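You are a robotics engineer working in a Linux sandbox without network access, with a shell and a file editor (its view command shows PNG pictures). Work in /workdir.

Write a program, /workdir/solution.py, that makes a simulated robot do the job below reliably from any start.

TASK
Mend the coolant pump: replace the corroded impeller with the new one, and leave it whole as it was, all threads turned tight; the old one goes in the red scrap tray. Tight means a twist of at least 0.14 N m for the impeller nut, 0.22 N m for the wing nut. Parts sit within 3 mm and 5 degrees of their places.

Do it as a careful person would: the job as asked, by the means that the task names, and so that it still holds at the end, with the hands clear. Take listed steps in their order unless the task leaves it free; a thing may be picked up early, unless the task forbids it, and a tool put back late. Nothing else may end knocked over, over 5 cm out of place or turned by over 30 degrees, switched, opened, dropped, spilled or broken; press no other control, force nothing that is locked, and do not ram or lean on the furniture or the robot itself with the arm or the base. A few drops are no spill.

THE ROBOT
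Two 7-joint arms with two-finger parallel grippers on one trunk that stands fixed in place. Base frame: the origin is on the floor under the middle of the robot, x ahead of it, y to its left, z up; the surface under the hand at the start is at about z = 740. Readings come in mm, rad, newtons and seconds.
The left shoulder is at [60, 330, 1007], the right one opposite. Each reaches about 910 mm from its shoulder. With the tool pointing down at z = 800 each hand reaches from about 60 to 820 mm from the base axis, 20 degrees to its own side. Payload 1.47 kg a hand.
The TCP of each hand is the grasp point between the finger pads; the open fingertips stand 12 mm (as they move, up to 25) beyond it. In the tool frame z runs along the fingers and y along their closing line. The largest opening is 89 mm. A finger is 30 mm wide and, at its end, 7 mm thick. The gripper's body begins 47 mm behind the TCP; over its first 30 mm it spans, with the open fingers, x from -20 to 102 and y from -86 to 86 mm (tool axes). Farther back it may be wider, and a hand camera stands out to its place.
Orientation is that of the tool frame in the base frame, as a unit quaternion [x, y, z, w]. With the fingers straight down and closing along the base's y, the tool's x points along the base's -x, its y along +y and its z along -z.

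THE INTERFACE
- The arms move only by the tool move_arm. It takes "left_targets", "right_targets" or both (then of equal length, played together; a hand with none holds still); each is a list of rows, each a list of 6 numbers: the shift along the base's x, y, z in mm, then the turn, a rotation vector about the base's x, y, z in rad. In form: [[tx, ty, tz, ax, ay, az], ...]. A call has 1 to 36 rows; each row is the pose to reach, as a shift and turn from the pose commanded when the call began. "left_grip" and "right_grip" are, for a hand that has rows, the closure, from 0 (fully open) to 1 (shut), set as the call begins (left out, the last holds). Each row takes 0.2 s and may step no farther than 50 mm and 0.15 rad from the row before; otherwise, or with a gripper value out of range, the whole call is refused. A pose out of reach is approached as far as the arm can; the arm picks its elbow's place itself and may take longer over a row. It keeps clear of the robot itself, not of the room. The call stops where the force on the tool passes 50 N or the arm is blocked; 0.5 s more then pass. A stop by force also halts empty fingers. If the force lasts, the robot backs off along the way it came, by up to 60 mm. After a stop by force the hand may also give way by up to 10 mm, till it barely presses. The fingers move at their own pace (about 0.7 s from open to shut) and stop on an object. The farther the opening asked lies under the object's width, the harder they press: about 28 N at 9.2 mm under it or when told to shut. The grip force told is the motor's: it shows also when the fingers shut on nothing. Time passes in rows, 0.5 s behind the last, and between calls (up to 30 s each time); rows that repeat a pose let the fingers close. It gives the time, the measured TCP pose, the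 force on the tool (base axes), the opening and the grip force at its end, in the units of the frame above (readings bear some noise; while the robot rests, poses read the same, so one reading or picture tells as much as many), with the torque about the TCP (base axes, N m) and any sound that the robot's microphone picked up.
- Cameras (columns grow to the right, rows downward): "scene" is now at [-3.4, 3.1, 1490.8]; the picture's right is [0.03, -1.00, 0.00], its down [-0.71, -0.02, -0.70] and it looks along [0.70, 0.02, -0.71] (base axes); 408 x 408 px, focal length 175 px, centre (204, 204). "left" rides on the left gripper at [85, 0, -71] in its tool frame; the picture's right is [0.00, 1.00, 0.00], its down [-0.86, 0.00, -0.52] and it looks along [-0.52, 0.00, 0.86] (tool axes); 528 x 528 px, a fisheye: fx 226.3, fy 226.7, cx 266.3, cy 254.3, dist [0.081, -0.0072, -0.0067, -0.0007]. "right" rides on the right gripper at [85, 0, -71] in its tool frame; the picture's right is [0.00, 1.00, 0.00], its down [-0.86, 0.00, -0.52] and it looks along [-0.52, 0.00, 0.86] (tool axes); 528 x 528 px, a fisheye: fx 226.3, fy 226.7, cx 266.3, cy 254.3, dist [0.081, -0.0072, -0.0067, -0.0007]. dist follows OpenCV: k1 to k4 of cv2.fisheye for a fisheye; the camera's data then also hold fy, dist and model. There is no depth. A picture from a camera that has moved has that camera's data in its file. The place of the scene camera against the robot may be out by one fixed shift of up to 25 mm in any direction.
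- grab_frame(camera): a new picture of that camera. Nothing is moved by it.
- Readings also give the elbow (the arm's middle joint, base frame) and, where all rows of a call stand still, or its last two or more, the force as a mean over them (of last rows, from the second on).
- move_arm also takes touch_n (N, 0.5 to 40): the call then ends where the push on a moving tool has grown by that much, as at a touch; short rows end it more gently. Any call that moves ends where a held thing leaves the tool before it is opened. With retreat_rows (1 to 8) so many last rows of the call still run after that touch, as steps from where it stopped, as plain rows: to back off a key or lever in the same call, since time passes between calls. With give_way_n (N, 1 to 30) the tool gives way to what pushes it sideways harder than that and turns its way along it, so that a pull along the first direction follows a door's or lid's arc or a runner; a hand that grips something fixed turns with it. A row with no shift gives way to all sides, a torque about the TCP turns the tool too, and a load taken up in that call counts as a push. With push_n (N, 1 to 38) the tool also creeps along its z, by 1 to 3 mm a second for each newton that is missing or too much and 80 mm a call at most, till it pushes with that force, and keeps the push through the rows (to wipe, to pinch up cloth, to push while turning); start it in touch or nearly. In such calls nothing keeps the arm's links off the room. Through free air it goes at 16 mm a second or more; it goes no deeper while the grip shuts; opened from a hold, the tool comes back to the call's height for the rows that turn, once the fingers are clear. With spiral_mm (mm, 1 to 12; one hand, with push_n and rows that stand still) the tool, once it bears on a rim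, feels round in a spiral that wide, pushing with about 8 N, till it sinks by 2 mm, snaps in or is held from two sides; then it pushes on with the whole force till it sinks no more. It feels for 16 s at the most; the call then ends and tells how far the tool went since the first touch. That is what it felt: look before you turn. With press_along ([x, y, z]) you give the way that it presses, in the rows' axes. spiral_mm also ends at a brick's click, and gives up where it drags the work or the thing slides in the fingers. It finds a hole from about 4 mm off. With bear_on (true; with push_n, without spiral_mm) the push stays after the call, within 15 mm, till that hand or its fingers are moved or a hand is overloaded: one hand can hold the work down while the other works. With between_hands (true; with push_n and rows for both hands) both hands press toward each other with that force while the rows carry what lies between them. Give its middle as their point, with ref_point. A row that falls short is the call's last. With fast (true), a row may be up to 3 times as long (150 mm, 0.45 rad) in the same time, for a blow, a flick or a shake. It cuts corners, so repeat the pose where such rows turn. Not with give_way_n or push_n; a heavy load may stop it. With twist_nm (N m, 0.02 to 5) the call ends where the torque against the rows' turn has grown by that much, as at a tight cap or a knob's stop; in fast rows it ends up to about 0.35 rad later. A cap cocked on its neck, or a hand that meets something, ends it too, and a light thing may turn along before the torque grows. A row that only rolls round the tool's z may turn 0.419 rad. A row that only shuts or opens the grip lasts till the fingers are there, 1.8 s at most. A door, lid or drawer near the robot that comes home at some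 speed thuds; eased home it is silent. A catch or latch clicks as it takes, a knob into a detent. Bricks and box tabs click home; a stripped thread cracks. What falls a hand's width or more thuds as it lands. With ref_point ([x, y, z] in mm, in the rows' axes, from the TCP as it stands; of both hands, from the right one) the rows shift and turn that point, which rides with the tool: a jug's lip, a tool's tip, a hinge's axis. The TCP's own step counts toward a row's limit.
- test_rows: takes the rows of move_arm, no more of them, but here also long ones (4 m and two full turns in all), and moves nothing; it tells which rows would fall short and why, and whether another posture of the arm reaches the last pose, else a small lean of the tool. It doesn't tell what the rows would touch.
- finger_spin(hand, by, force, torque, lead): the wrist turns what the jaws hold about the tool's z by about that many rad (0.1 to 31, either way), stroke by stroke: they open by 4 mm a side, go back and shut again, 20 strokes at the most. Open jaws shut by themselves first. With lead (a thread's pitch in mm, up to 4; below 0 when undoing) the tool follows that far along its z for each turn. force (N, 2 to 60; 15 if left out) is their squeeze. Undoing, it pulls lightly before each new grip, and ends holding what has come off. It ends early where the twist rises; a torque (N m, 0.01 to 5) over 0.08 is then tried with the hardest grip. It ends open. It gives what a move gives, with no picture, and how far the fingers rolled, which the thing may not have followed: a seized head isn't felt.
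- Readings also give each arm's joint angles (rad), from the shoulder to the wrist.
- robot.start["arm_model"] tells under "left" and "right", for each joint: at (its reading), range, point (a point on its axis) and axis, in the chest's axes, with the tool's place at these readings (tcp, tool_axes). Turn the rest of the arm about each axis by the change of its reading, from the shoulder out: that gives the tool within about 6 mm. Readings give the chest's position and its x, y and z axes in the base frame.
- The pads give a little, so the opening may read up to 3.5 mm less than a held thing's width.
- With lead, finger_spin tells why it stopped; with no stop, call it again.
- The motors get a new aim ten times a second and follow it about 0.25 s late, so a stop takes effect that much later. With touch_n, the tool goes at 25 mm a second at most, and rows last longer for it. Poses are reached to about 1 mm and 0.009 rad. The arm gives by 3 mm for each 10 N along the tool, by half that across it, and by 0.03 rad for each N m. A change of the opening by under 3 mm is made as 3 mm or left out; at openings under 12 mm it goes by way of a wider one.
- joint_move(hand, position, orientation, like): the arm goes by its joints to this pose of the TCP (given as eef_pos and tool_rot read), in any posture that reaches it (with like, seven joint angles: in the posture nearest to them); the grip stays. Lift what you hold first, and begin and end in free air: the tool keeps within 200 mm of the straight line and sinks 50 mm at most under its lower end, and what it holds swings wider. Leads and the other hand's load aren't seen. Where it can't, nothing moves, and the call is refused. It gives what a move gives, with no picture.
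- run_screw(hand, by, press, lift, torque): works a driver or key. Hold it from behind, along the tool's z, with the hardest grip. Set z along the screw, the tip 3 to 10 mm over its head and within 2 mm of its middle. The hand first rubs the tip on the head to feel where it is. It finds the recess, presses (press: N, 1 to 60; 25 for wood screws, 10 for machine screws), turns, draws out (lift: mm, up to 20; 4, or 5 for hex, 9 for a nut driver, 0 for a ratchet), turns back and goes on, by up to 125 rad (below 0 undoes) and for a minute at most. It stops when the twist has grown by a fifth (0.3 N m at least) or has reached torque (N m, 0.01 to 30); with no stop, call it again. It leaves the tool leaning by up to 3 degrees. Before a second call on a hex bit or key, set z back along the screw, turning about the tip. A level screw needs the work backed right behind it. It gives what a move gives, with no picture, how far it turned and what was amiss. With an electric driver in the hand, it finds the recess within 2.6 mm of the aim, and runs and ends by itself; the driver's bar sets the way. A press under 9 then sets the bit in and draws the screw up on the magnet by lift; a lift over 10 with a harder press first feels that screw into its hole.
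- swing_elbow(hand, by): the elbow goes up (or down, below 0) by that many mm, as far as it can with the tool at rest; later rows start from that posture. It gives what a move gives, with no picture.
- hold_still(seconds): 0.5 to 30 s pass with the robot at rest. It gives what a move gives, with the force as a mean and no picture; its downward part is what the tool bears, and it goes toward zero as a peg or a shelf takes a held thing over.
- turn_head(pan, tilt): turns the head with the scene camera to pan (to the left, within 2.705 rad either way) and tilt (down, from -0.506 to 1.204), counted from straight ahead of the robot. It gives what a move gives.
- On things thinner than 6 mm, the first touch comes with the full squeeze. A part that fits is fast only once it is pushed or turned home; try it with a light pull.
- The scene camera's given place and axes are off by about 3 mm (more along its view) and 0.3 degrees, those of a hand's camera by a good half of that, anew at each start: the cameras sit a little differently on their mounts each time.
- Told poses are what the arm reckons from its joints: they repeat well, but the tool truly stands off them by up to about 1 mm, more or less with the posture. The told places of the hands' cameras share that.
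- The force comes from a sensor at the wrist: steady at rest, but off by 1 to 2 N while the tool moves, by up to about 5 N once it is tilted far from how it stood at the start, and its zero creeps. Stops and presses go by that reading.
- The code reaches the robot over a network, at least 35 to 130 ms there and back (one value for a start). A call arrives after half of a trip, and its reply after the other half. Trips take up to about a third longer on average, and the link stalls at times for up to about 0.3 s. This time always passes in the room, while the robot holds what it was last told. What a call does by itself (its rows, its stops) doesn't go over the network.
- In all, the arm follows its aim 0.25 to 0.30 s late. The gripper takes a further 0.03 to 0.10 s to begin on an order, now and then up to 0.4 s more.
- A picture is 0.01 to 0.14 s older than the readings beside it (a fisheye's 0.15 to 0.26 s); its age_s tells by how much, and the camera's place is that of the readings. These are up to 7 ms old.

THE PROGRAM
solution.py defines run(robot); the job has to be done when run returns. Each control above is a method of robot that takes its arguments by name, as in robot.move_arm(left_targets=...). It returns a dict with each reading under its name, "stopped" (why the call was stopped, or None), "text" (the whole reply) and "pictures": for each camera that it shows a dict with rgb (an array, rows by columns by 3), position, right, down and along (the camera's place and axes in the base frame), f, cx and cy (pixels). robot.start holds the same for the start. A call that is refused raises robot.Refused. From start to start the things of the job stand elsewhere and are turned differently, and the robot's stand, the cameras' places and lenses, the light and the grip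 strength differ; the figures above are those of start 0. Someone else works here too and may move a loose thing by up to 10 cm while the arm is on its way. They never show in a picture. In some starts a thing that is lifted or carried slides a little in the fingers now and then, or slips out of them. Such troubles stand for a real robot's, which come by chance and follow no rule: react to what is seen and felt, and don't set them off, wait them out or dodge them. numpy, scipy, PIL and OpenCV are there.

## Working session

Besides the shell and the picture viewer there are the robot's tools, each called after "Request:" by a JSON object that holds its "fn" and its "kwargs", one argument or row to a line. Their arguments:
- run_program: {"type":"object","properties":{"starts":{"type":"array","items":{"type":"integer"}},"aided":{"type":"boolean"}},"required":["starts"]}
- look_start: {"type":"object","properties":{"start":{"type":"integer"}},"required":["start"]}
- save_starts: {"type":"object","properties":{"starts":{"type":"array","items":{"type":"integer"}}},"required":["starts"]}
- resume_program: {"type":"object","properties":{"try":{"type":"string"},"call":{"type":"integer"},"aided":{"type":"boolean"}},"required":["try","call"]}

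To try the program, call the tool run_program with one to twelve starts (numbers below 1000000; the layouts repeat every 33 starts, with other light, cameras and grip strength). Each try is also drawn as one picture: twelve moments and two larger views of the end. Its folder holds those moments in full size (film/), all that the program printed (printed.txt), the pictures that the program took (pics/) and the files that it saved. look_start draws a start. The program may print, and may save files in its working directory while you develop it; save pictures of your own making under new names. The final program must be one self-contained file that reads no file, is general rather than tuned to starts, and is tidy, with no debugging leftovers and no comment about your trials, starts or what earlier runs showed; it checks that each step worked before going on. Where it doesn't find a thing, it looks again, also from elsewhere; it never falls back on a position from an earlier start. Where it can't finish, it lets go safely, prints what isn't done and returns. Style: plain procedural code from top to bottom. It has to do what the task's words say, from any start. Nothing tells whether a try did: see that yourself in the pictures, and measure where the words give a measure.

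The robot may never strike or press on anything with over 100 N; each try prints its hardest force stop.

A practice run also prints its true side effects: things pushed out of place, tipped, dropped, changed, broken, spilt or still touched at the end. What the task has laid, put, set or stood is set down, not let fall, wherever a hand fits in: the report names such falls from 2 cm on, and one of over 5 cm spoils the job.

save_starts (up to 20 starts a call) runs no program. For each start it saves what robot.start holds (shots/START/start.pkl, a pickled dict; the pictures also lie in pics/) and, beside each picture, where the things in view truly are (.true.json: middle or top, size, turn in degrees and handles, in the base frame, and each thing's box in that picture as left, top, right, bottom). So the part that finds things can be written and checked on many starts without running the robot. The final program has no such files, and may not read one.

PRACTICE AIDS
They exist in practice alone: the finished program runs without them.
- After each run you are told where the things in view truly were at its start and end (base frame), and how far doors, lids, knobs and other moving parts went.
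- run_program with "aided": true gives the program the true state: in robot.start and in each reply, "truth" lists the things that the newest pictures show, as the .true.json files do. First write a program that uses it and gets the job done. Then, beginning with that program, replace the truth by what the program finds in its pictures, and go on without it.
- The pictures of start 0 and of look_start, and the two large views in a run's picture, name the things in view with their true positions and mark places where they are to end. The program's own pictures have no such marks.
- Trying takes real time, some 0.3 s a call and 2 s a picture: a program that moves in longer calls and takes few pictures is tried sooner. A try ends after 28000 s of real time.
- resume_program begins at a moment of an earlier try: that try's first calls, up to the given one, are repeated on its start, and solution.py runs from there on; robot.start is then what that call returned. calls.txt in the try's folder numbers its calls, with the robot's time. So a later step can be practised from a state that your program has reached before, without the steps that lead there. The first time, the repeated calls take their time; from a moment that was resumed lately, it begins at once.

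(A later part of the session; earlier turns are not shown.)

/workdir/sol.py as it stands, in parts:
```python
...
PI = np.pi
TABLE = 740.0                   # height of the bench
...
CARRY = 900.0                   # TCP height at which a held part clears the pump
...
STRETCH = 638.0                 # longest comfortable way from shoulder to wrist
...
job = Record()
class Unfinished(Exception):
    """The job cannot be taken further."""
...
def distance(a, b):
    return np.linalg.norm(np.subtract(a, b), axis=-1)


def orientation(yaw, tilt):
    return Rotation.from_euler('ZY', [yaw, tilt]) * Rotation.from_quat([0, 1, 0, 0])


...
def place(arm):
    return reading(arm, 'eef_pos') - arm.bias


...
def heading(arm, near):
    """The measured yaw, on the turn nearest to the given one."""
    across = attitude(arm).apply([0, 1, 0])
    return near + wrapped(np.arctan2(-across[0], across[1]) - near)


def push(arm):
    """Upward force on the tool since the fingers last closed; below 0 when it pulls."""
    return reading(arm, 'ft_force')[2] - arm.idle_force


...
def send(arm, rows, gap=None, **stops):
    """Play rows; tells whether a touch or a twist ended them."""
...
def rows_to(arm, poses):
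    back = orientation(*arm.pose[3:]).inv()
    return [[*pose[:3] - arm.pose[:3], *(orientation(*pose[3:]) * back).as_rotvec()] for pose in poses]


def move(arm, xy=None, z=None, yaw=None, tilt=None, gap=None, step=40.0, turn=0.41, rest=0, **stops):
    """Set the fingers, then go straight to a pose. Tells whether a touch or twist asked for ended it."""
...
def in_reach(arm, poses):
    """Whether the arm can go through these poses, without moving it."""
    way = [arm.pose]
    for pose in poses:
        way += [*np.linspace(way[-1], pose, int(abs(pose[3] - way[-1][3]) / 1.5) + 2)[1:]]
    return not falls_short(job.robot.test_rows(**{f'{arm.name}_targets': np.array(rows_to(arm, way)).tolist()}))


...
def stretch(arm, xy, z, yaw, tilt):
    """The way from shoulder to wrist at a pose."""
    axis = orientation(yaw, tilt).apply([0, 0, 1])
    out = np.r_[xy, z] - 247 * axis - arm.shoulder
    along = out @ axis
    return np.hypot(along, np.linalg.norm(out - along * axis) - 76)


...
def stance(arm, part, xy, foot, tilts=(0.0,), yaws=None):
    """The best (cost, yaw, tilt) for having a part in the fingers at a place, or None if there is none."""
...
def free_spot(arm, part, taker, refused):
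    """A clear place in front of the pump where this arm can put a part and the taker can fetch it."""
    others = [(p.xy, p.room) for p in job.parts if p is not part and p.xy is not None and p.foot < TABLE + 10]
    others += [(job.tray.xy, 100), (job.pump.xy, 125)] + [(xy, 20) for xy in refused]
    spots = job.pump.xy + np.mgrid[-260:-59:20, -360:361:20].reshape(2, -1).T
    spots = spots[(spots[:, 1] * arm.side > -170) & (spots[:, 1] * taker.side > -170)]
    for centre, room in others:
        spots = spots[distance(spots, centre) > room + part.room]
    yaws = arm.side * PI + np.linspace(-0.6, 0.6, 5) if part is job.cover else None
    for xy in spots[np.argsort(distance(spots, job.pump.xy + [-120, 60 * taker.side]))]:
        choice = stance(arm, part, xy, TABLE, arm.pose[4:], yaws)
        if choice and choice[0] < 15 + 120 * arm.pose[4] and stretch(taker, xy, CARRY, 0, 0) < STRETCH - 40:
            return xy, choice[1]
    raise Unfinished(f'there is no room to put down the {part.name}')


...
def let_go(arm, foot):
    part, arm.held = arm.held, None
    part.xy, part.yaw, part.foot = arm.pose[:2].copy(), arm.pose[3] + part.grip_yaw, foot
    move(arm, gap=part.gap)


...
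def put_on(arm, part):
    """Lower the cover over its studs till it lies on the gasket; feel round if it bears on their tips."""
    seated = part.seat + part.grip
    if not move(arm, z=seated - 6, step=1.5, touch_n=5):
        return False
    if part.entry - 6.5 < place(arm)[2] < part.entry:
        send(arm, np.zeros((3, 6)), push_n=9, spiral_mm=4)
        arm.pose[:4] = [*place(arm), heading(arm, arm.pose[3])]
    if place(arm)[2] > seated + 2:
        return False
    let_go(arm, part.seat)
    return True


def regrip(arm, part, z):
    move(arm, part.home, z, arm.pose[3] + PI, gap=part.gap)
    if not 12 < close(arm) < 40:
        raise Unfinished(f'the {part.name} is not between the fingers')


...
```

```bash
cd /workdir && for d in runs/026_*; do echo == $d; grep test_rows $d/log.txt | grep -v " ok" | cut -c1-300 | tail -2; done
```

```text
== runs/026_start198
#19 test_rows right hand would fall short: row 6, 7, 8 (row 6: joint 7 at its end (1 is at the shoulder); short by 0.0 mm and 0.82 rad; another posture of the arm reaches the last pose)
== runs/026_start199
#78 test_rows left hand would fall short: row 5, 6, 7, 8 (row 5: joint 7 at its end (1 is at the shoulder); short by 0.0 mm and 1.239 rad; another posture of the arm reaches the last pose)
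== runs/026_start201
#89 test_rows left hand would fall short: row 5, 6, 7, 8 (row 5: joint 7 at its end (1 is at the shoulder); short by 0.0 mm and 1.379 rad; another posture of the arm reaches the last pose)
== runs/026_start212
#79 test_rows left hand would fall short: row 5, 6, 7, 8 (row 5: joint 2, 7 at its end (1 is at the shoulder); short by 1.0 mm and 1.152 rad; another posture of the arm reaches the last pose)
== runs/026_start213
#78 test_rows left hand would fall short: row 5, 6, 7, 8 (row 5: joint 7 at its end (1 is at the shoulder); short by 0.0 mm and 1.379 rad; another posture of the arm reaches the last pose)
== runs/026_start218
#78 test_rows left hand would fall short: row 5, 6, 7, 8 (row 5: joint 2, 7 at its end (1 is at the shoulder); short by 2.0 mm and 1.082 rad; another posture of the arm reaches the last pose)
== runs/026_start221
#19 test_rows right hand would fall short: row 6, 7, 8 (row 6: joint 7 at its end (1 is at the shoulder); short by 2.0 mm and 0.506 rad; another posture of the arm reaches the last pose)
== runs/026_start223
#80 test_rows left hand would fall short: row 5, 6, 7, 8 (row 5: joint 7 at its end (1 is at the shoulder); short by 1.0 mm and 1.117 rad; another posture of the arm reaches the last pose)
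== runs/026_start225
#78 test_rows left hand would fall short: row 5, 6, 7, 8 (row 5: joint 7 at its end (1 is at the shoulder); short by 0.0 mm and 1.134 rad; another posture of the arm reaches the last pose)
== runs/026_start226
#19 test_rows right hand would fall short: row 6, 7, 8 (row 6: joint 7 at its end (1 is at the shoulder); short by 0.0 mm and 0.506 rad; another posture of the arm reaches the last pose)
== runs/026_start228
#80 test_rows left hand would fall short: row 5, 6, 7, 8 (row 5: joint 2, 7 at its end (1 is at the shoulder); short by 1.0 mm and 1.239 rad; another posture of the arm reaches the last pose)
== runs/026_start229
#81 test_rows left hand would fall short: row 5, 6, 7, 8 (row 5: joint 7 at its end (1 is at the shoulder); short by 0.0 mm and 1.257 rad; another posture of the arm reaches the last pose)
```

```bash
cd /workdir && python3 - <<'E'
s=open('sol.py').read()
old='''    back = orientation(*arm.pose[3:]).inv()
    return [[*pose[:3] - arm.pose[:3], *(orientation(*pose[3:]) * back).as_rotvec()] for pose in poses]
'''
new='''    """Rows from the present pose to these; a turn of over half a circle keeps its sense."""
    rows, back = [], orientation(*arm.pose[3:]).inv()
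    for pose in poses:
        turn, roll = (orientation(*pose[3:]) * back).as_rotvec(), pose[3] - arm.pose[3]
        if abs(roll) > 2 and turn[2] * roll < 0:
            turn *= 1 - 2 * PI / np.linalg.norm(turn)
        rows.append([*map(float, np.r_[pose[:3] - arm.pose[:3], turn])])
    return rows
'''
assert old in s
s=s.replace(old,new)
s=s.replace("np.array(rows_to(arm, way)).tolist()}","rows_to(arm, way)}")
open('sol.py','w').write(s)
E
cat sol.py dev/debug.py > solution.py; echo "STOP_AT=3" >> solution.py; cat dev/brief.sh; cat dev/sum.sh
```

```text
#!/bin/bash
# only the unusual lines of a run's log
for r in "$@"; do r=$(basename $r); echo "##### $r: $(tr '\n' ' ' < /workdir/runs/$r/printed.txt | cut -c1-260)"
grep "= False\|in_hand.*= None\|>> lose\|>> search\|REFUSED\|passed its limit\|left the tool\|blocked\|short by\|heard\|sp4\|back_off" /workdir/runs/$r/log.txt | grep -v ">> back_off\|back_off.*= 12.00" | sed 's/ F(.*j7[-0-9.]*//' | cut -c1-210 | head -${N:-14}; done
#!/bin/bash
# short digest of a run's log
for r in "$@"; do echo "##### $r"; cat /workdir/runs/$r/printed.txt | tail -5
grep -v "^#\|<< match\|<< measure\|<< cover_plate\|^>> grasp\|^>> set_down\|^>> offer\|^>> park\|<< park\|<< fetch\|>> tighten\|>> screw_on\|>> back_off\|free_spot\|set_down(.*True\|grasp(.*True\|offer(.*True\|>> calibrate\|>> put_on\|>> press_on" /workdir/runs/$r/log.txt | cut -c1-150
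grep "REFUSED\|passed its limit\|left the tool\|blocked\|reach" /workdir/runs/$r/log.txt | cut -c1-260 | head; done
```

Request:
{"fn": "run_program", "kwargs": {
  "starts": [226,213],
  "aided": true
}}

```text
start 226: the program ran to its end; ended at 247 s after 131 calls; force stops 0; side effects: none; picture: runs/027_start226/film.png
truly, at the start (base frame, mm): new impeller middle [674.0, 0.0, 753.0], turned 177.0 degrees; pump cover middle [585.0, -50.0, 837.0], turned -90.0 degrees; wing nut middle [585.0, 10.0, 836.0], turned -90.0 degrees; wing nut middle [585.0, -110.0, 836.0], turned -90.0 degrees; red scrap tray top [670.0, 180.0, 744.0], turned -90.0 degrees; scrap tray middle [670.0, 180.0, 752.0], turned -90.0 degrees
truly, at the end (base frame, mm): new impeller middle [674.0, 0.0, 753.0], turned 177.0 degrees; pump cover middle [585.0, -50.0, 837.0], turned -90.0 degrees; impeller nut middle [585.0, -50.0, 837.0], turned -90.0 degrees; wing nut middle [425.0, -109.0, 750.0], turned -97.0 degrees; wing nut middle [485.0, -189.0, 750.0], turned -57.0 degrees; red scrap tray top [670.0, 180.0, 744.0], turned -90.0 degrees
Stopped: dev stop.
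Not done: take off the cover; take off the impeller nut; pull the corroded impeller; put it in the scrap tray; fit the new impeller; tighten the impeller nut; fit the cover; tighten one wing nut; tighten the other wing nut; check the work.

start 213: the program ran to its end; ended at 240 s after 133 calls; force stops 0; side effects: none; picture: runs/027_start213/film.png
truly, at the start (base frame, mm): new impeller middle [770.0, -76.0, 753.0], turned -56.0 degrees; pump cover middle [635.0, 0.0, 837.0], turned -90.0 degrees; wing nut middle [635.0, 60.0, 836.0], turned -90.0 degrees; wing nut middle [635.0, -60.0, 836.0], turned -90.0 degrees; red scrap tray top [720.0, 230.0, 744.0], turned -90.0 degrees
truly, at the end (base frame, mm): new impeller middle [770.0, -76.0, 753.0], turned -56.0 degrees; pump cover middle [635.0, 0.0, 837.0], turned -90.0 degrees; impeller nut middle [635.0, 0.0, 837.0], turned -90.0 degrees; wing nut middle [475.0, 60.0, 750.0], turned -95.0 degrees; wing nut middle [535.0, 140.0, 750.0], turned -96.0 degrees; red scrap tray top [720.0, 230.0, 744.0], turned -90.0 degrees
Stopped: dev stop.
Not done: take off the cover; take off the impeller nut; pull the corroded impeller; put it in the scrap tray; fit the new impeller; tighten the impeller nut; fit the cover; tighten one wing nut; tighten the other wing nut; check the work.
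```

```bash
cd /workdir && cat sol.py dev/debug.py > solution.py; grep -h test_rows runs/027_*/log.txt | grep -v " ok" | head
```

```text
(no output)
```

Request:
{"fn": "run_program", "kwargs": {
  "starts": [223,213,225,226,228,212,198,218,221,229,199,201],
  "aided": true
}}

```text
start 223: the program ran to its end; ended at 860 s after 489 calls; force stops 0; side effects: none; picture: runs/028_start223/film.png
truly, at the start (base frame, mm): new impeller middle [610.0, 201.0, 753.0], turned -157.0 degrees; pump cover middle [635.0, 100.0, 837.0], turned -90.0 degrees; wing nut middle [635.0, 160.0, 836.0], turned -90.0 degrees; wing nut middle [635.0, 40.0, 836.0], turned -90.0 degrees; red scrap tray top [720.0, 330.0, 744.0], turned -90.0 degrees
truly, at the end (base frame, mm): pump cover middle [636.0, 100.0, 837.0], turned -90.0 degrees; impeller nut middle [635.0, 100.0, 837.0], turned 63.0 degrees; wing nut middle [635.0, 160.0, 836.0], turned 94.0 degrees; wing nut middle [635.0, 40.0, 836.0], turned -79.0 degrees; corroded impeller middle [721.0, 329.0, 757.0], turned -95.0 degrees; red scrap tray top [720.0, 330.0, 744.0], turned -90.0 degrees
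The pump is mended and the corroded impeller lies in the scrap tray.

start 213: the program ran to its end; ended at 440 s after 243 calls; force stops 0; side effects: none; picture: runs/028_start213/film.png
truly, at the start (base frame, mm): new impeller middle [770.0, -76.0, 753.0], turned -56.0 degrees; pump cover middle [635.0, 0.0, 837.0], turned -90.0 degrees; wing nut middle [635.0, 60.0, 836.0], turned -90.0 degrees; wing nut middle [635.0, -60.0, 836.0], turned -90.0 degrees; red scrap tray top [720.0, 230.0, 744.0], turned -90.0 degrees
truly, at the end (base frame, mm): new impeller middle [554.0, -181.0, 753.0], turned -55.0 degrees; pump cover middle [435.0, -80.0, 758.0], turned -90.0 degrees; wing nut middle [498.0, 59.0, 750.0], turned -103.0 degrees; wing nut middle [515.0, 139.0, 750.0], turned -96.0 degrees; corroded impeller middle [724.0, 233.0, 757.0], turned -89.0 degrees; red scrap tray top [720.0, 230.0, 744.0], turned -90.0 degrees
The first wing nut slipped out of the fingers.
Stopped: there is no room to put down the new impeller.
Not done: fit the new impeller; tighten the impeller nut; fit the cover; tighten one wing nut; tighten the other wing nut; check the work.

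start 225: the program ran to its end; ended at 908 s after 535 calls; force stops 0; side effects: none; picture: runs/028_start225/film.png
truly, at the start (base frame, mm): new impeller middle [625.0, -176.0, 753.0], turned -65.0 degrees; pump cover middle [635.0, 100.0, 837.0], turned -90.0 degrees; wing nut middle [635.0, 160.0, 836.0], turned -90.0 degrees; wing nut middle [635.0, 40.0, 836.0], turned -90.0 degrees; red scrap tray top [625.0, 250.0, 744.0], turned -4.0 degrees; scrap tray middle [625.0, 250.0, 752.0], turned -4.0 degrees
truly, at the end (base frame, mm): pump cover middle [634.0, 101.0, 837.0], turned -90.0 degrees; impeller nut middle [635.0, 100.0, 837.0], turned -101.0 degrees; wing nut middle [635.0, 160.0, 836.0], turned 96.0 degrees; wing nut middle [635.0, 40.0, 836.0], turned 100.0 degrees; corroded impeller middle [628.0, 252.0, 757.0], turned 33.0 degrees; red scrap tray top [625.0, 250.0, 744.0], turned -4.0 degrees; scrap tray middle [625.0, 250.0, 752.0], turned -4.0 degrees
The pump is mended and the corroded impeller lies in the scrap tray.

start 226: the program ran to its end; ended at 877 s after 516 calls; force stops 0; side effects: none; picture: runs/028_start226/film.png
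truly, at the start (base frame, mm): new impeller middle [674.0, 0.0, 753.0], turned 177.0 degrees; pump cover middle [585.0, -50.0, 837.0], turned -90.0 degrees; wing nut middle [585.0, 10.0, 836.0], turned -90.0 degrees; wing nut middle [585.0, -110.0, 836.0], turned -90.0 degrees; red scrap tray top [670.0, 180.0, 744.0], turned -90.0 degrees; scrap tray middle [670.0, 180.0, 752.0], turned -90.0 degrees
truly, at the end (base frame, mm): pump cover middle [585.0, -50.0, 837.0], turned -90.0 degrees; impeller nut middle [585.0, -50.0, 837.0], turned -108.0 degrees; wing nut middle [585.0, 10.0, 836.0], turned 94.0 degrees; wing nut middle [585.0, -110.0, 836.0], turned 106.0 degrees; corroded impeller middle [671.0, 183.0, 757.0], turned -35.0 degrees; red scrap tray top [670.0, 180.0, 744.0], turned -90.0 degrees
The pump is mended and the corroded impeller lies in the scrap tray.

start 228: the program ran to its end; ended at 848 s after 489 calls; force stops 0; side effects: none; picture: runs/028_start228/film.png
truly, at the start (base frame, mm): new impeller middle [677.0, 103.0, 753.0], turned -166.0 degrees; pump cover middle [585.0, 50.0, 837.0], turned -90.0 degrees; wing nut middle [585.0, 110.0, 836.0], turned -90.0 degrees; wing nut middle [585.0, -10.0, 836.0], turned -90.0 degrees; red scrap tray top [670.0, 280.0, 744.0], turned -90.0 degrees; scrap tray middle [670.0, 280.0, 752.0], turned -90.0 degrees
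truly, at the end (base frame, mm): pump cover middle [586.0, 50.0, 837.0], turned -90.0 degrees; impeller nut middle [585.0, 50.0, 837.0], turned -87.0 degrees; wing nut middle [585.0, 110.0, 836.0], turned 97.0 degrees; wing nut middle [585.0, -10.0, 836.0], turned -69.0 degrees; corroded impeller middle [672.0, 281.0, 757.0], turned -93.0 degrees; red scrap tray top [670.0, 280.0, 744.0], turned -90.0 degrees
The pump is mended and the corroded impeller lies in the scrap tray.

start 212: the program ran to its end; ended at 853 s after 527 calls; force stops 0; side effects: none; picture: runs/028_start212/film.png
truly, at the start (base frame, mm): new impeller middle [498.0, 170.0, 753.0], turned 148.0 degrees; pump cover middle [585.0, 100.0, 837.0], turned -90.0 degrees; impeller nut middle [585.0, 100.0, 837.0], turned -90.0 degrees; wing nut middle [585.0, 160.0, 836.0], turned -90.0 degrees; wing nut middle [585.0, 40.0, 836.0], turned -90.0 degrees; red scrap tray top [670.0, 330.0, 744.0], turned -90.0 degrees
truly, at the end (base frame, mm): pump cover middle [586.0, 100.0, 837.0], turned -90.0 degrees; impeller nut middle [585.0, 100.0, 837.0], turned -110.0 degrees; wing nut middle [585.0, 160.0, 836.0], turned 96.0 degrees; wing nut middle [585.0, 40.0, 836.0], turned 100.0 degrees; corroded impeller middle [675.0, 332.0, 757.0], turned -92.0 degrees; red scrap tray top [670.0, 330.0, 744.0], turned -90.0 degrees; scrap tray middle [670.0, 330.0, 752.0], turned -90.0 degrees
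The pump is mended and the corroded impeller lies in the scrap tray.

start 198: the program ran to its end; ended at 911 s after 564 calls; force stops 0; side effects: none; picture: runs/028_start198/film.png
truly, at the start (base frame, mm): new impeller middle [598.0, -156.0, 753.0], turned -14.0 degrees; pump cover middle [685.0, -100.0, 837.0], turned -90.0 degrees; wing nut middle [685.0, -40.0, 836.0], turned -90.0 degrees; wing nut middle [685.0, -160.0, 836.0], turned -90.0 degrees; red scrap tray top [676.0, 54.0, 744.0], turned -49.0 degrees; scrap tray middle [676.0, 54.0, 752.0], turned -49.0 degrees
truly, at the end (base frame, mm): new impeller middle [685.0, -99.0, 818.0], turned 169.0 degrees; pump cover middle [685.0, -99.0, 837.0], turned -90.0 degrees; impeller nut middle [685.0, -100.0, 837.0], turned 79.0 degrees; wing nut middle [685.0, -40.0, 836.0], turned 96.0 degrees; corroded impeller middle [677.0, 57.0, 757.0], turned -57.0 degrees; red scrap tray top [676.0, 54.0, 744.0], turned -49.0 degrees
The pump is mended and the corroded impeller lies in the scrap tray.

start 218: the program ran to its end; ended at 829 s after 494 calls; force stops 0; side effects: none; picture: runs/028_start218/film.png
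truly, at the start (base frame, mm): new impeller middle [468.0, 1.0, 753.0], turned -94.0 degrees; pump cover middle [585.0, 100.0, 837.0], turned -90.0 degrees; wing nut middle [585.0, 160.0, 836.0], turned -90.0 degrees; wing nut middle [585.0, 40.0, 836.0], turned -90.0 degrees; red scrap tray top [670.0, 330.0, 744.0], turned -90.0 degrees
truly, at the end (base frame, mm): pump cover middle [585.0, 100.0, 837.0], turned -90.0 degrees; impeller nut middle [585.0, 100.0, 837.0], turned 73.0 degrees; wing nut middle [585.0, 160.0, 836.0], turned 93.0 degrees; wing nut middle [585.0, 40.0, 836.0], turned -74.0 degrees; corroded impeller middle [675.0, 334.0, 757.0], turned -94.0 degrees; red scrap tray top [670.0, 330.0, 744.0], turned -90.0 degrees; scrap tray middle [670.0, 330.0, 752.0], turned -90.0 degrees
The pump is mended and the corroded impeller lies in the scrap tray.

start 221: the program ran to its end; ended at 909 s after 561 calls; force stops 0; side effects: none; picture: runs/028_start221/film.png
truly, at the start (base frame, mm): new impeller middle [448.0, -63.0, 753.0], turned -163.0 degrees; pump cover middle [585.0, -50.0, 837.0], turned -90.0 degrees; wing nut middle [585.0, 10.0, 836.0], turned -90.0 degrees; wing nut middle [585.0, -110.0, 836.0], turned -90.0 degrees; red scrap tray top [616.0, 94.0, 744.0], turned -178.0 degrees
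truly, at the end (base frame, mm): new impeller middle [585.0, -50.0, 818.0], turned 37.0 degrees; pump cover middle [585.0, -50.0, 837.0], turned -90.0 degrees; impeller nut middle [585.0, -50.0, 837.0], turned -87.0 degrees; wing nut middle [585.0, 10.0, 836.0], turned -85.0 degrees; wing nut middle [585.0, -110.0, 836.0], turned 85.0 degrees; corroded impeller middle [608.0, 94.0, 757.0], turned 14.0 degrees; red scrap tray top [616.0, 94.0, 744.0], turned -178.0 degrees
The pump is mended and the corroded impeller lies in the scrap tray.

start 229: the program ran to its end; ended at 441 s after 251 calls; force stops 0; side effects: none; picture: runs/028_start229/film.png
truly, at the start (base frame, mm): new impeller middle [745.0, -231.0, 753.0], turned -11.0 degrees; pump cover middle [635.0, 50.0, 837.0], turned -90.0 degrees; wing nut middle [635.0, 110.0, 836.0], turned -90.0 degrees; wing nut middle [635.0, -10.0, 836.0], turned -90.0 degrees; red scrap tray top [720.0, 280.0, 744.0], turned -90.0 degrees
truly, at the end (base frame, mm): new impeller middle [554.0, -133.0, 753.0], turned -11.0 degrees; pump cover middle [436.0, -31.0, 758.0], turned -90.0 degrees; wing nut middle [476.0, 109.0, 750.0], turned -93.0 degrees; wing nut middle [535.0, 190.0, 750.0], turned -95.0 degrees; corroded impeller middle [725.0, 286.0, 757.0], turned -93.0 degrees; red scrap tray top [720.0, 280.0, 744.0], turned -90.0 degrees
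Stopped: there is no room to put down the new impeller.
Not done: fit the new impeller; tighten the impeller nut; fit the cover; tighten one wing nut; tighten the other wing nut; check the work.

start 199: the program ran to its end; ended at 890 s after 513 calls; force stops 0; side effects: none; picture: runs/028_start199/film.png
truly, at the start (base frame, mm): new impeller middle [680.0, -155.0, 753.0], turned -177.0 degrees; pump cover middle [585.0, 50.0, 837.0], turned -90.0 degrees; wing nut middle [585.0, 110.0, 836.0], turned -90.0 degrees; wing nut middle [585.0, -10.0, 836.0], turned -90.0 degrees; red scrap tray top [583.0, 196.0, 744.0], turned 159.0 degrees; scrap tray middle [583.0, 196.0, 752.0], turned 159.0 degrees
truly, at the end (base frame, mm): pump cover middle [586.0, 50.0, 837.0], turned -90.0 degrees; impeller nut middle [585.0, 50.0, 837.0], turned -89.0 degrees; wing nut middle [585.0, 110.0, 836.0], turned 94.0 degrees; wing nut middle [585.0, -10.0, 836.0], turned 98.0 degrees; corroded impeller middle [581.0, 197.0, 757.0], turned 33.0 degrees; red scrap tray top [583.0, 196.0, 744.0], turned 159.0 degrees; scrap tray middle [583.0, 196.0, 752.0], turned 159.0 degrees
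The pump is mended and the corroded impeller lies in the scrap tray.

start 201: the program ran to its end; ended at 868 s after 521 calls; force stops 0; side effects: none; picture: runs/028_start201/film.png
truly, at the start (base frame, mm): new impeller middle [652.0, -196.0, 753.0], turned -87.0 degrees; pump cover middle [635.0, 0.0, 837.0], turned -90.0 degrees; wing nut middle [635.0, 60.0, 836.0], turned -90.0 degrees; wing nut middle [635.0, -60.0, 836.0], turned -90.0 degrees; red scrap tray top [603.0, 155.0, 744.0], turned 70.0 degrees; scrap tray middle [603.0, 155.0, 752.0], turned 70.0 degrees
truly, at the end (base frame, mm): pump cover middle [636.0, 0.0, 837.0], turned -90.0 degrees; impeller nut middle [635.0, 0.0, 837.0], turned -102.0 degrees; wing nut middle [635.0, 60.0, 836.0], turned 92.0 degrees; wing nut middle [635.0, -60.0, 836.0], turned 101.0 degrees; corroded impeller middle [602.0, 157.0, 757.0], turned 85.0 degrees; red scrap tray top [603.0, 155.0, 744.0], turned 70.0 degrees
The new impeller slipped out of the fingers.
The pump is mended and the corroded impeller lies in the scrap tray.
```

```bash
cd /workdir; cp sol.py dev/sol_v2.py; dev/brief.sh runs/028_*
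```

```text
##### 028_start198: The pump is mended and the corroded impeller lies in the scrap tray. 
#381 t625 r n3 pu9 sp4 p(683.5 -98.5 856.9) y3.13 l0.009 STOP:stopped in row 3 (right hand): it sank and bears again, or i the right tool went since the first touch: [-0.5, 0.1, -13.2]
  << screw_on(right second_wing_nut) = False 
##### 028_start199: The pump is mended and the corroded impeller lies in the scrap tray. 
##### 028_start201: The new impeller slipped out of the fingers. The pump is mended and the corroded impeller lies in the scrap tray. 
#245 t425 r n4 p(651.0 -194.1 900.6) y-3.08 l0.000 STOP:stopped in row 4 (right hand): the held thing left the tool; 
>> lose (right)
##### 028_start212: The pump is mended and the corroded impeller lies in the scrap tray. 
  << put_on(left cover) = False 
##### 028_start213: The first wing nut slipped out of the fingers. Stopped: there is no room to put down the new impeller. Not done: fit the new impeller; tighten the impeller nut; fit the cover; tighten one wing nut; tighten the other wing nut; check the work. 
#73 t128 l n4 p(474.2 59.2 900.3) y-1.57 l0.002 STOP:stopped in row 4 (left hand): the held thing left the tool;  heard: thud
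>> lose (left)
##### 028_start218: The pump is mended and the corroded impeller lies in the scrap tray. 
##### 028_start221: The pump is mended and the corroded impeller lies in the scrap tray. 
  << grasp(right new_impeller) = False 
  << inspect(new_impeller) = False (447.8 -63.2) T(378 -64 753) y-162.0 t0
>> search (new_impeller ())
  << screw_on(right impeller_nut) = False 
  << put_on(right cover) = False 
##### 028_start223: The pump is mended and the corroded impeller lies in the scrap tray. 
##### 028_start225: The pump is mended and the corroded impeller lies in the scrap tray. 
  << in_hand(left) = None T(635 101 880) y86.0 t0
  << offer(left impeller_nut) = False 
#382 t643 l n3 pu9 sp4 p(634.4 100.3 856.7) y3.14 l0.024 STOP:stopped in row 3 (left hand): it sank and bears again, or is the left tool went since the first touch: [-1.6, 0.5, -0.2]
##### 028_start226: The pump is mended and the corroded impeller lies in the scrap tray. 
##### 028_start228: The pump is mended and the corroded impeller lies in the scrap tray. 
##### 028_start229: Stopped: there is no room to put down the new impeller. Not done: fit the new impeller; tighten the impeller nut; fit the cover; tighten one wing nut; tighten the other wing nut; check the work. 
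```

```bash
cd /workdir && for d in runs/028_*; do echo -n "$(basename $d) "; awk '/>> tighten \((left|right) impeller_nut/{f=1;next} /<< tighten/{if(f)print "|"; f=0} f{match($0,/M\([^)]*\)/); s=substr($0,RSTART+2,RLENGTH-3); split(s,a," "); printf "%s ", a[3]}' $d/log.txt | tr '\n' ' '; echo; done; grep -A14 ">> tighten (left impeller_nut" runs/028_start199/log.txt | cut -c1-150
```

```text
028_start198 0.21 0.21 0.14 0.17 0.03 0.03 0.18 0.21 0.22 0.25 0.18 0.15 | 
028_start199 0.15 0.21 0.20 0.17 0.14 0.13 0.12 0.16 0.19 0.16 | 
028_start201 0.21 0.15 0.17 0.12 0.02 0.03 0.15 0.18 0.20 0.23 0.18 0.16 | 
028_start212 0.15 0.19 0.17 0.12 0.16 0.14 0.16 0.19 0.20 0.19 | 
028_start213 
028_start218 0.15 0.16 0.14 0.15 0.00 0.03 0.14 0.15 0.14 0.19 0.23 0.18 | 
028_start221 0.17 0.21 0.22 0.22 0.01 0.04 0.18 0.14 0.12 0.11 0.14 0.17 | 
028_start223 0.06 0.10 0.15 0.18 0.12 0.11 0.15 0.16 0.19 0.18 | 
028_start225 0.12 0.14 0.13 0.18 0.22 0.21 0.20 0.20 0.18 0.11 | 
028_start226 0.12 0.17 0.19 0.11 0.13 0.16 0.16 0.16 0.21 0.13 | 
028_start228 0.17 0.19 0.17 0.23 0.00 -0.01 0.15 0.14 0.11 0.09 0.11 0.16 | 
028_start229 
>> tighten (left impeller_nut)
#333 t595 l n1 p(584.4 49.5 858.7) y-1.74 l0.000 F(0.4 -0.2 -0.1) M(-0.16 -0.01 0.15) g19.5 j72.0  
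#334 t595 l n1 p(584.4 49.9 858.7) y-1.79 l0.003 F(-0.5 1.3 -0.1) M(-0.15 -0.07 0.21) g19.5 j72.0  
#335 t596 l n1 p(584.4 49.9 858.7) y-1.85 l0.002 F(-0.8 1.5 0.3) M(-0.16 -0.01 0.20) g20.1 j71.9  
#336 t597 l n1 p(584.5 50.0 858.7) y-1.92 l0.000 F(0.3 0.9 -0.3) M(-0.15 -0.04 0.17) g20.1 j71.9  
#337 t598 l n1 p(584.5 49.9 858.7) y-1.98 l0.000 F(-0.3 1.0 -0.2) M(-0.16 -0.05 0.14) g20.1 j71.8  
#338 t599 l n1 p(584.5 49.9 858.7) y-2.04 l0.000 F(0.2 0.5 -0.5) M(-0.09 0.02 0.13) g20.1 j71.8  
#339 t600 l n1 p(584.5 50.0 858.8) y-2.10 l0.000 F(0.5 0.9 0.1) M(-0.14 0.02 0.12) g19.5 j71.7  
#340 t601 l n1 p(584.3 49.5 858.8) y-2.16 l0.002 F(-0.2 1.1 -0.3) M(-0.13 0.00 0.16) g19.5 j71.6  
#341 t602 l n1 p(584.2 49.2 858.8) y-2.22 l0.002 F(-0.1 1.2 -0.6) M(-0.19 0.02 0.19) g19.5 j71.6  
#342 t602 l n1 p(584.4 49.4 858.8) y-2.28 l0.002 F(-0.1 1.1 -0.2) M(-0.06 0.07 0.16) g20.1 j71.5  
  << tighten(left impeller_nut) = True 
#343 t604 l n1 G36 p(584.4 49.4 858.8) y-2.28 l0.002 F(0.2 0.9 -0.3) M(-0.13 0.03 0.01) g35.6 j71.5  
  << screw_on(left impeller_nut) = True 
#344 t605 l n2 p(584.3 49.9 900.1) y-2.28 l0.002 F(0.3 0.8 -0.6) M(-0.12 0.04 0.01) g35.6 j71.5  
```

```bash
cd /workdir && grep -B14 "screw_on(right second_wing_nut) = False" runs/028_start198/log.txt | cut -c1-170; echo; grep -B12 "put_on(left cover) = False" runs/028_start212/log.txt | cut -c1-170; echo; grep -B14 "screw_on(right impeller_nut) = False" runs/028_start221/log.txt | cut -c1-170; echo; grep -B12 "put_on(right cover) = False" runs/028_start221/log.txt | cut -c1-170
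```

```text
#398 pic right
  << match() = ((685.03 -159.27 1.57) 0.69) pale
  << measure(second_wing_nut) = (684.85 -159.38 1.57) 
  << in_hand(right) = (0.780 0.154 3.142) T(505 -201 750) y-95.0 t0 T(685 -159 882) y83.0 t0
#399 t646 r n1 p(684.8 -157.6 899.1) y-1.57 l0.004 F(-0.2 -0.1 -0.5) M(0.02 -0.01 0.03) g16.0 j7-1.6  
#400 t648 r n7 to4 p(684.8 -157.3 866.1) y-1.57 l0.004 F(-0.1 -0.1 -0.3) M(0.02 0.00 0.04) g16.0 j7-1.6  
#401 t649 r n2 p(684.3 -158.6 866.3) y-1.57 l0.006 F(0.3 0.1 -0.3) M(-0.01 0.06 0.03) g16.0 j7-1.6  
#402 t650 r n2 p(684.0 -158.6 867.4) y-1.57 l0.008 F(-0.1 -0.2 -0.4) M(0.03 0.00 0.03) g16.0 j7-1.6  
#403 t651 r n2 p(685.2 -157.5 866.2) y-1.57 l0.006 F(0.2 -0.1 -0.4) M(0.01 0.04 0.03) g16.0 j7-1.6  
  << offer(right second_wing_nut) = True 
>> screw_on (right second_wing_nut)
#404 t652 r n8 to4 p(684.6 -158.9 861.4) y-1.57 l0.006 F(-0.4 -2.2 0.2) M(-0.06 0.05 0.03) g15.5 j7-1.6 STOP:stopped in row 6 (right hand): the force on the tool changed 
#405 t655 r n11 p(684.7 -158.9 861.2) y1.57 l0.008 F(-1.1 -2.1 3.1) M(0.06 0.00 0.04) g15.5 j71.4  
#406 t656 r n2 p(684.6 -158.3 863.8) y1.57 l0.008 F(0.1 -0.4 -0.4) M(0.05 0.03 0.03) g15.5 j71.4  
  << screw_on(right second_wing_nut) = False 

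#350 pic left
  << match() = ((584.50 98.93 4.71) 0.36) pale
  << measure(cover) = (584.05 99.15 4.71) 
  << match() = ((584.05 99.15 4.71) 0.19) pale
  << match() = ((585.39 99.48 4.71) 0.30) pale
  << cover_plate() = (585.121 98.923 4.714) 
  << in_hand(left) = (0.376 0.679 1.577) T(586 100 880) y-90.0 t0
#351 t574 l n1 p(586.4 101.1 900.5) y3.14 l0.004 F(0.3 -0.2 -1.4) M(0.06 0.06 0.00) g36.0 j70.9  
#352 t575 l n4 to4 p(585.5 100.1 881.1) y3.14 l0.004 F(0.6 -0.4 -1.5) M(0.08 0.10 0.01) g36.0 j70.9  
  << offer(left cover) = True 
>> put_on (left cover)
#353 t578 l n20 to5 p(585.6 100.0 868.2) y3.14 l0.004 F(0.2 -0.2 -1.5) M(0.06 0.10 0.01) g36.0 j71.0 STOP:stopped in row 11 (left hand): the force on the tool changed 
  << put_on(left cover) = False 

#288 t482 r n8 p(364.2 -8.4 900.1) y-1.57 l0.002 F(-0.2 0.4 -0.3) M(-0.08 -0.02 0.01) g20.0 j7-1.1  
#289 t484 r n6 p(585.0 -50.0 899.5) y-1.57 l0.006 F(-0.3 0.7 0.0) M(-0.11 -0.04 0.01) g20.0 j7-1.5  
#290 t485 r n2 p(585.4 -50.5 900.5) y-1.57 l0.002 F(-0.2 0.4 -0.2) M(-0.09 -0.02 0.01) g20.0 j7-1.5  
#291 pic right
  << match() = ((585.73 -50.83 1.68) 0.72) bright
  << measure(impeller_nut) = (585.64 -50.94 1.68) 
  << in_hand(right) = (0.443 0.239 3.250) T(585 -49 879) y91.0 t0
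#292 t486 r n1 p(585.3 -49.7 900.4) y-1.57 l0.002 F(-0.2 0.5 -0.2) M(-0.10 -0.04 0.01) g20.0 j7-1.5  
#293 t488 r n6 to4 p(585.0 -49.8 872.2) y-1.57 l0.002 F(-0.1 0.3 0.0) M(-0.06 -0.02 0.01) g20.0 j7-1.5  
  << offer(right impeller_nut) = True 
>> screw_on (right impeller_nut)
#294 t490 r n8 to4 p(585.5 -50.5 866.1) y-1.57 l0.002 F(-0.2 -0.1 0.5) M(-0.08 -0.03 0.02) g19.6 j7-1.5 STOP:stopped in row 8 (right hand): the force on the tool changed 
#295 t493 r n11 p(585.3 -51.0 866.2) y1.57 l0.002 F(-0.9 0.3 4.0) M(-0.06 0.03 0.02) g19.6 j71.5  
#296 t494 r n2 p(585.3 -50.8 868.0) y1.57 l0.002 F(-0.1 0.3 0.0) M(-0.07 -0.01 0.01) g19.6 j71.5  
  << screw_on(right impeller_nut) = False 

#382 pic right
  << match() = ((584.80 -51.17 4.71) 0.27) pale
  << measure(cover) = (585.08 -51.09 4.71) 
  << match() = ((585.08 -51.09 4.70) 0.36) pale
  << match() = ((585.41 -50.76 4.70) 0.47) pale
  << cover_plate() = (585.180 -50.725 4.705) 
  << in_hand(right) = (-0.381 0.223 7.850) T(585 -50 881) y-90.0 t0
#383 t621 r n1 p(584.8 -50.5 900.6) y3.14 l0.004 F(-0.2 0.1 -1.4) M(-0.05 -0.02 0.00) g36.0 j7-0.0  
#384 t622 r n4 to4 p(585.1 -51.2 881.4) y3.14 l0.004 F(-0.3 0.3 -1.4) M(-0.07 -0.03 0.01) g36.0 j7-0.0  
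  << offer(right cover) = True 
>> put_on (right cover)
#385 t625 r n20 to5 p(584.9 -50.8 868.9) y-3.14 l0.006 F(-0.2 0.2 -1.4) M(-0.06 -0.01 0.02) g36.0 j7-0.0 STOP:stopped in row 12 (right hand): the force on the tool change
  << put_on(right cover) = False 
```

```bash
cd /workdir && python3 - <<'E'
s=open('sol.py').read()
old=s[s.index("    others += [(job.tray.xy, 100)"):s.index("    raise Unfinished(f'there is no room")]
new='''    others += [(job.tray.xy, 105), (job.pump.xy, 125)] + [(xy, 20) for xy in refused]
    spots = job.pump.xy + np.mgrid[-280:-59:20, -360:361:20].reshape(2, -1).T
    spots = spots[(spots[:, 1] * arm.side > -170) & (spots[:, 1] * taker.side > -170)]
    spots = spots[np.argsort(distance(spots, job.pump.xy + [-120, 100 * taker.side]))]
    space = np.min([distance(spots, centre) / (room + part.room) for centre, room in others], axis=0)
    yaws = arm.side * PI + np.linspace(-0.6, 0.6, 5) if part is job.cover else None
    for least in (1, 0.85, 0.72):
        for xy in spots[space > least]:
            choice = stance(arm, part, xy, TABLE, arm.pose[4:], yaws)
            if choice and choice[0] < 15 / least ** 2 + 120 * arm.pose[4]:
                if stretch(taker, xy, CARRY, 0, 0) < STRETCH - 40 * least:
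                    return xy, choice[1]
'''
s=s.replace(old,new)
old=s[s.index("    if not move(arm, z=seated - 6, step=1.5, touch_n=5):"):s.index("def regrip")]
new='''    for _ in range(4):
        if not move(arm, z=seated - 6, step=1.5, touch_n=5):
            return False
        if part.entry - 6.5 < place(arm)[2] < part.entry:
            send(arm, np.zeros((3, 6)), push_n=9, spiral_mm=4)
            arm.pose[:4] = [*place(arm), heading(arm, arm.pose[3])]
        if place(arm)[2] < seated + 2:
            let_go(arm, part.seat)
            return True
        if push(arm) > 2:
            break
    return False


'''
s=s.replace(old,new)
open('sol.py','w').write(s)
E
cat sol.py dev/debug.py > solution.py
grep -B12 -A8 "in_hand(left) = None" runs/028_start225/log.txt | cut -c1-170; grep -B9 -A22 ">> lose" runs/028_start201/log.txt | cut -c1-170 | grep -v "match()"; grep -B9 -A6 ">> lose" runs/028_start213/log.txt | cut -c1-170 | grep -v "match()"
```

```text
#287 t496 l n1 G0 p(396.6 200.8 767.3) y1.52 l0.003 F(-0.4 -0.6 -0.4) M(0.07 -0.09 0.02) g20.0 j7-1.3  
  << grasp(left impeller_nut) = True 
  << fetch(left impeller_nut) = None 
>> offer (left impeller_nut 4.7 (0.0 0.0) False)
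#288 test_rows ok
#289 t497 l n4 p(395.4 200.9 899.4) y1.52 l0.003 F(-0.1 -0.8 -1.4) M(0.11 -0.05 0.01) g20.0 j7-1.2  
#290 t500 l n8 p(396.3 201.0 899.4) y-1.58 l0.003 F(-0.1 -0.6 -1.0) M(0.08 -0.05 0.01) g20.0 j71.8  
#291 t502 l n7 p(635.4 99.2 899.1) y-1.58 l0.003 F(-0.3 -0.8 -1.1) M(0.09 -0.07 0.02) g20.0 j72.1  
#292 t503 l n2 p(635.6 99.6 898.9) y-1.58 l0.003 F(-0.2 -0.7 -1.1) M(0.09 -0.07 0.02) g20.0 j72.1  
#293 pic left
  << match() = ((635.60 96.93 7.96) 0.64) bright
  << measure(impeller_nut) = (635.59 96.73 7.96) 
  << in_hand(left) = None T(635 101 880) y86.0 t0
  << offer(left impeller_nut) = False 
>> park (left left)
  << free_spot(left impeller_nut left) = ((396.01 200.03) 4.77) 
>> set_down (left (396.0 200.0) 740.0 4.8)
#294 test_rows ok
#295 t505 l n7 p(395.6 200.1 898.9) y-1.58 l0.003 F(-0.4 -0.6 -1.3) M(0.07 -0.11 0.02) g20.0 j71.8  
#296 t506 l n1 p(395.9 200.0 899.0) y-1.52 l0.003 F(-0.5 -0.6 -1.0) M(0.08 -0.11 0.01) g20.0 j71.9  
#297 t507 l n4 p(396.1 200.0 811.8) y-1.52 l0.003 F(-0.2 -0.9 -0.9) M(0.12 -0.07 0.02) g20.0 j72.0  
#241 t422 r n9 to4 p(652.4 -193.2 779.7) y-3.08 l0.000 F(0.0 -0.4 -0.3) M(0.05 0.01 0.01) g35.7 j70.1  
#242 t423 r n2 p(651.4 -194.4 780.2) y-3.08 l0.000 F(0.1 -0.2 -0.2) M(0.02 0.02 0.00) g35.7 j70.1  
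#243 t424 r n1 G0 p(651.5 -194.3 780.3) y-3.08 l0.002 F(0.3 -0.3 -0.2) M(-0.01 0.02 0.00) g18.7 j70.1  
  << grasp(right new_impeller) = True 
>> park (right left)
  << free_spot(right new_impeller left) = ((515.20 -139.88) -2.69) 
>> set_down (right (515.2 -139.9) 740.0 -2.7)
#244 test_rows ok
#245 t425 r n4 p(651.0 -194.1 900.6) y-3.08 l0.000 F(-0.1 -0.3 -0.5) M(0.03 -0.01 -0.01) g0.0 j70.1 STOP:stopped in row 4 (right hand): the held thing left the tool; 
>> lose (right)
#246 t426 r n1 G36 p(651.0 -194.2 900.5) y-3.08 l0.000 F(-0.1 -0.2 -0.5) M(0.01 -0.02 0.00) g36.0 j70.1  
  << lose(right) = None 
  << park(right left) = None 
#247 t428 r n4 G36 p(650.7 -194.4 824.4) y-3.08 l0.000 F(0.1 -0.6 -0.3) M(0.07 0.02 0.00) g36.0 j70.1  
#248 pic right
  << measure(new_impeller) = (650.15 -192.00 0.00) 
  << inspect(new_impeller) = True (650.2 -192.0) T(650 -194 753) y-87.0 t0
>> grasp (right new_impeller -3.1 0.0)
#249 t429 r n1 p(650.9 -192.1 824.8) y-3.08 l0.000 F(0.1 -0.6 -0.4) M(0.09 0.01 0.00) g36.0 j70.1  
#250 t431 r n9 to4 p(650.4 -191.7 778.9) y-3.08 l0.000 F(0.1 -0.5 -0.1) M(0.06 0.02 0.00) g36.0 j70.1  
#251 t432 r n1 G0 p(650.5 -191.7 779.2) y-3.08 l0.000 F(0.4 -0.6 0.0) M(0.07 0.04 0.00) g18.7 j70.1  
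  << grasp(right new_impeller) = True 
>> park (right left)
  << free_spot(right new_impeller left) = ((515.20 -139.88) -2.69) 
>> set_down (right (515.2 -139.9) 740.0 -2.7)
#252 test_rows ok
#253 t434 r n4 p(650.1 -192.1 900.0) y-3.08 l0.002 F(-0.1 -0.8 -2.0) M(0.11 -0.01 0.00) g18.7 j70.1  
#254 t435 r n4 p(515.0 -140.0 900.3) y-3.08 l0.000 F(0.1 -0.6 -2.1) M(0.07 0.01 0.00) g18.7 j70.3  
#255 t436 r n1 p(515.2 -139.9 900.5) y-2.69 l0.000 F(0.0 -0.6 -1.6) M(0.08 0.01 -0.01) g18.7 j7-0.1  
#256 t437 r n3 p(514.8 -140.2 824.5) y-2.69 l0.000 F(0.0 -0.5 -1.5) M(0.07 0.01 0.00) g18.7 j7-0.1  
#69 t124 l n9 p(635.5 59.5 864.3) y-1.57 l0.003 F(0.1 -0.5 -0.4) M(0.09 0.01 0.02) g15.6 j71.9  
#70 t126 l n7 to4 p(635.1 59.5 876.2) y-1.57 l0.002 F(0.6 0.1 -0.5) M(-0.01 0.08 0.01) g15.6 j71.9  
  << back_off(left first_wing_nut) = 12.00 home (634.99 59.94)
>> park (left left)
  << free_spot(left first_wing_nut left) = ((475.06 59.64) 4.77) 
>> set_down (left (475.1 59.6) 740.0 4.8)
#71 test_rows ok
#72 t127 l n1 p(634.9 59.6 900.4) y-1.57 l0.003 F(0.2 -0.4 -0.2) M(0.07 0.01 0.02) g15.6 j71.9  
#73 t128 l n4 p(474.2 59.2 900.3) y-1.57 l0.002 F(-0.1 -0.1 0.5) M(0.04 -0.04 0.01) g0.0 j72.1 STOP:stopped in row 4 (left hand): the held thing left the tool;  heard: th
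>> lose (left)
#74 t130 l n1 G50 p(474.3 59.2 900.1) y-1.57 l0.003 F(0.2 -0.4 0.1) M(0.08 0.01 0.02) g50.4 j72.1  
  << lose(left) = None 
  << park(left left) = None 
==== STEP 2 take off the second wing nut (call 74, t130)
#75 test_rows ok
#76 t132 l n9 G50 p(474.4 58.7 900.1) y1.57 l0.003 F(0.4 -0.4 0.0) M(0.08 0.05 0.02) g50.4 j7-1.0  
```

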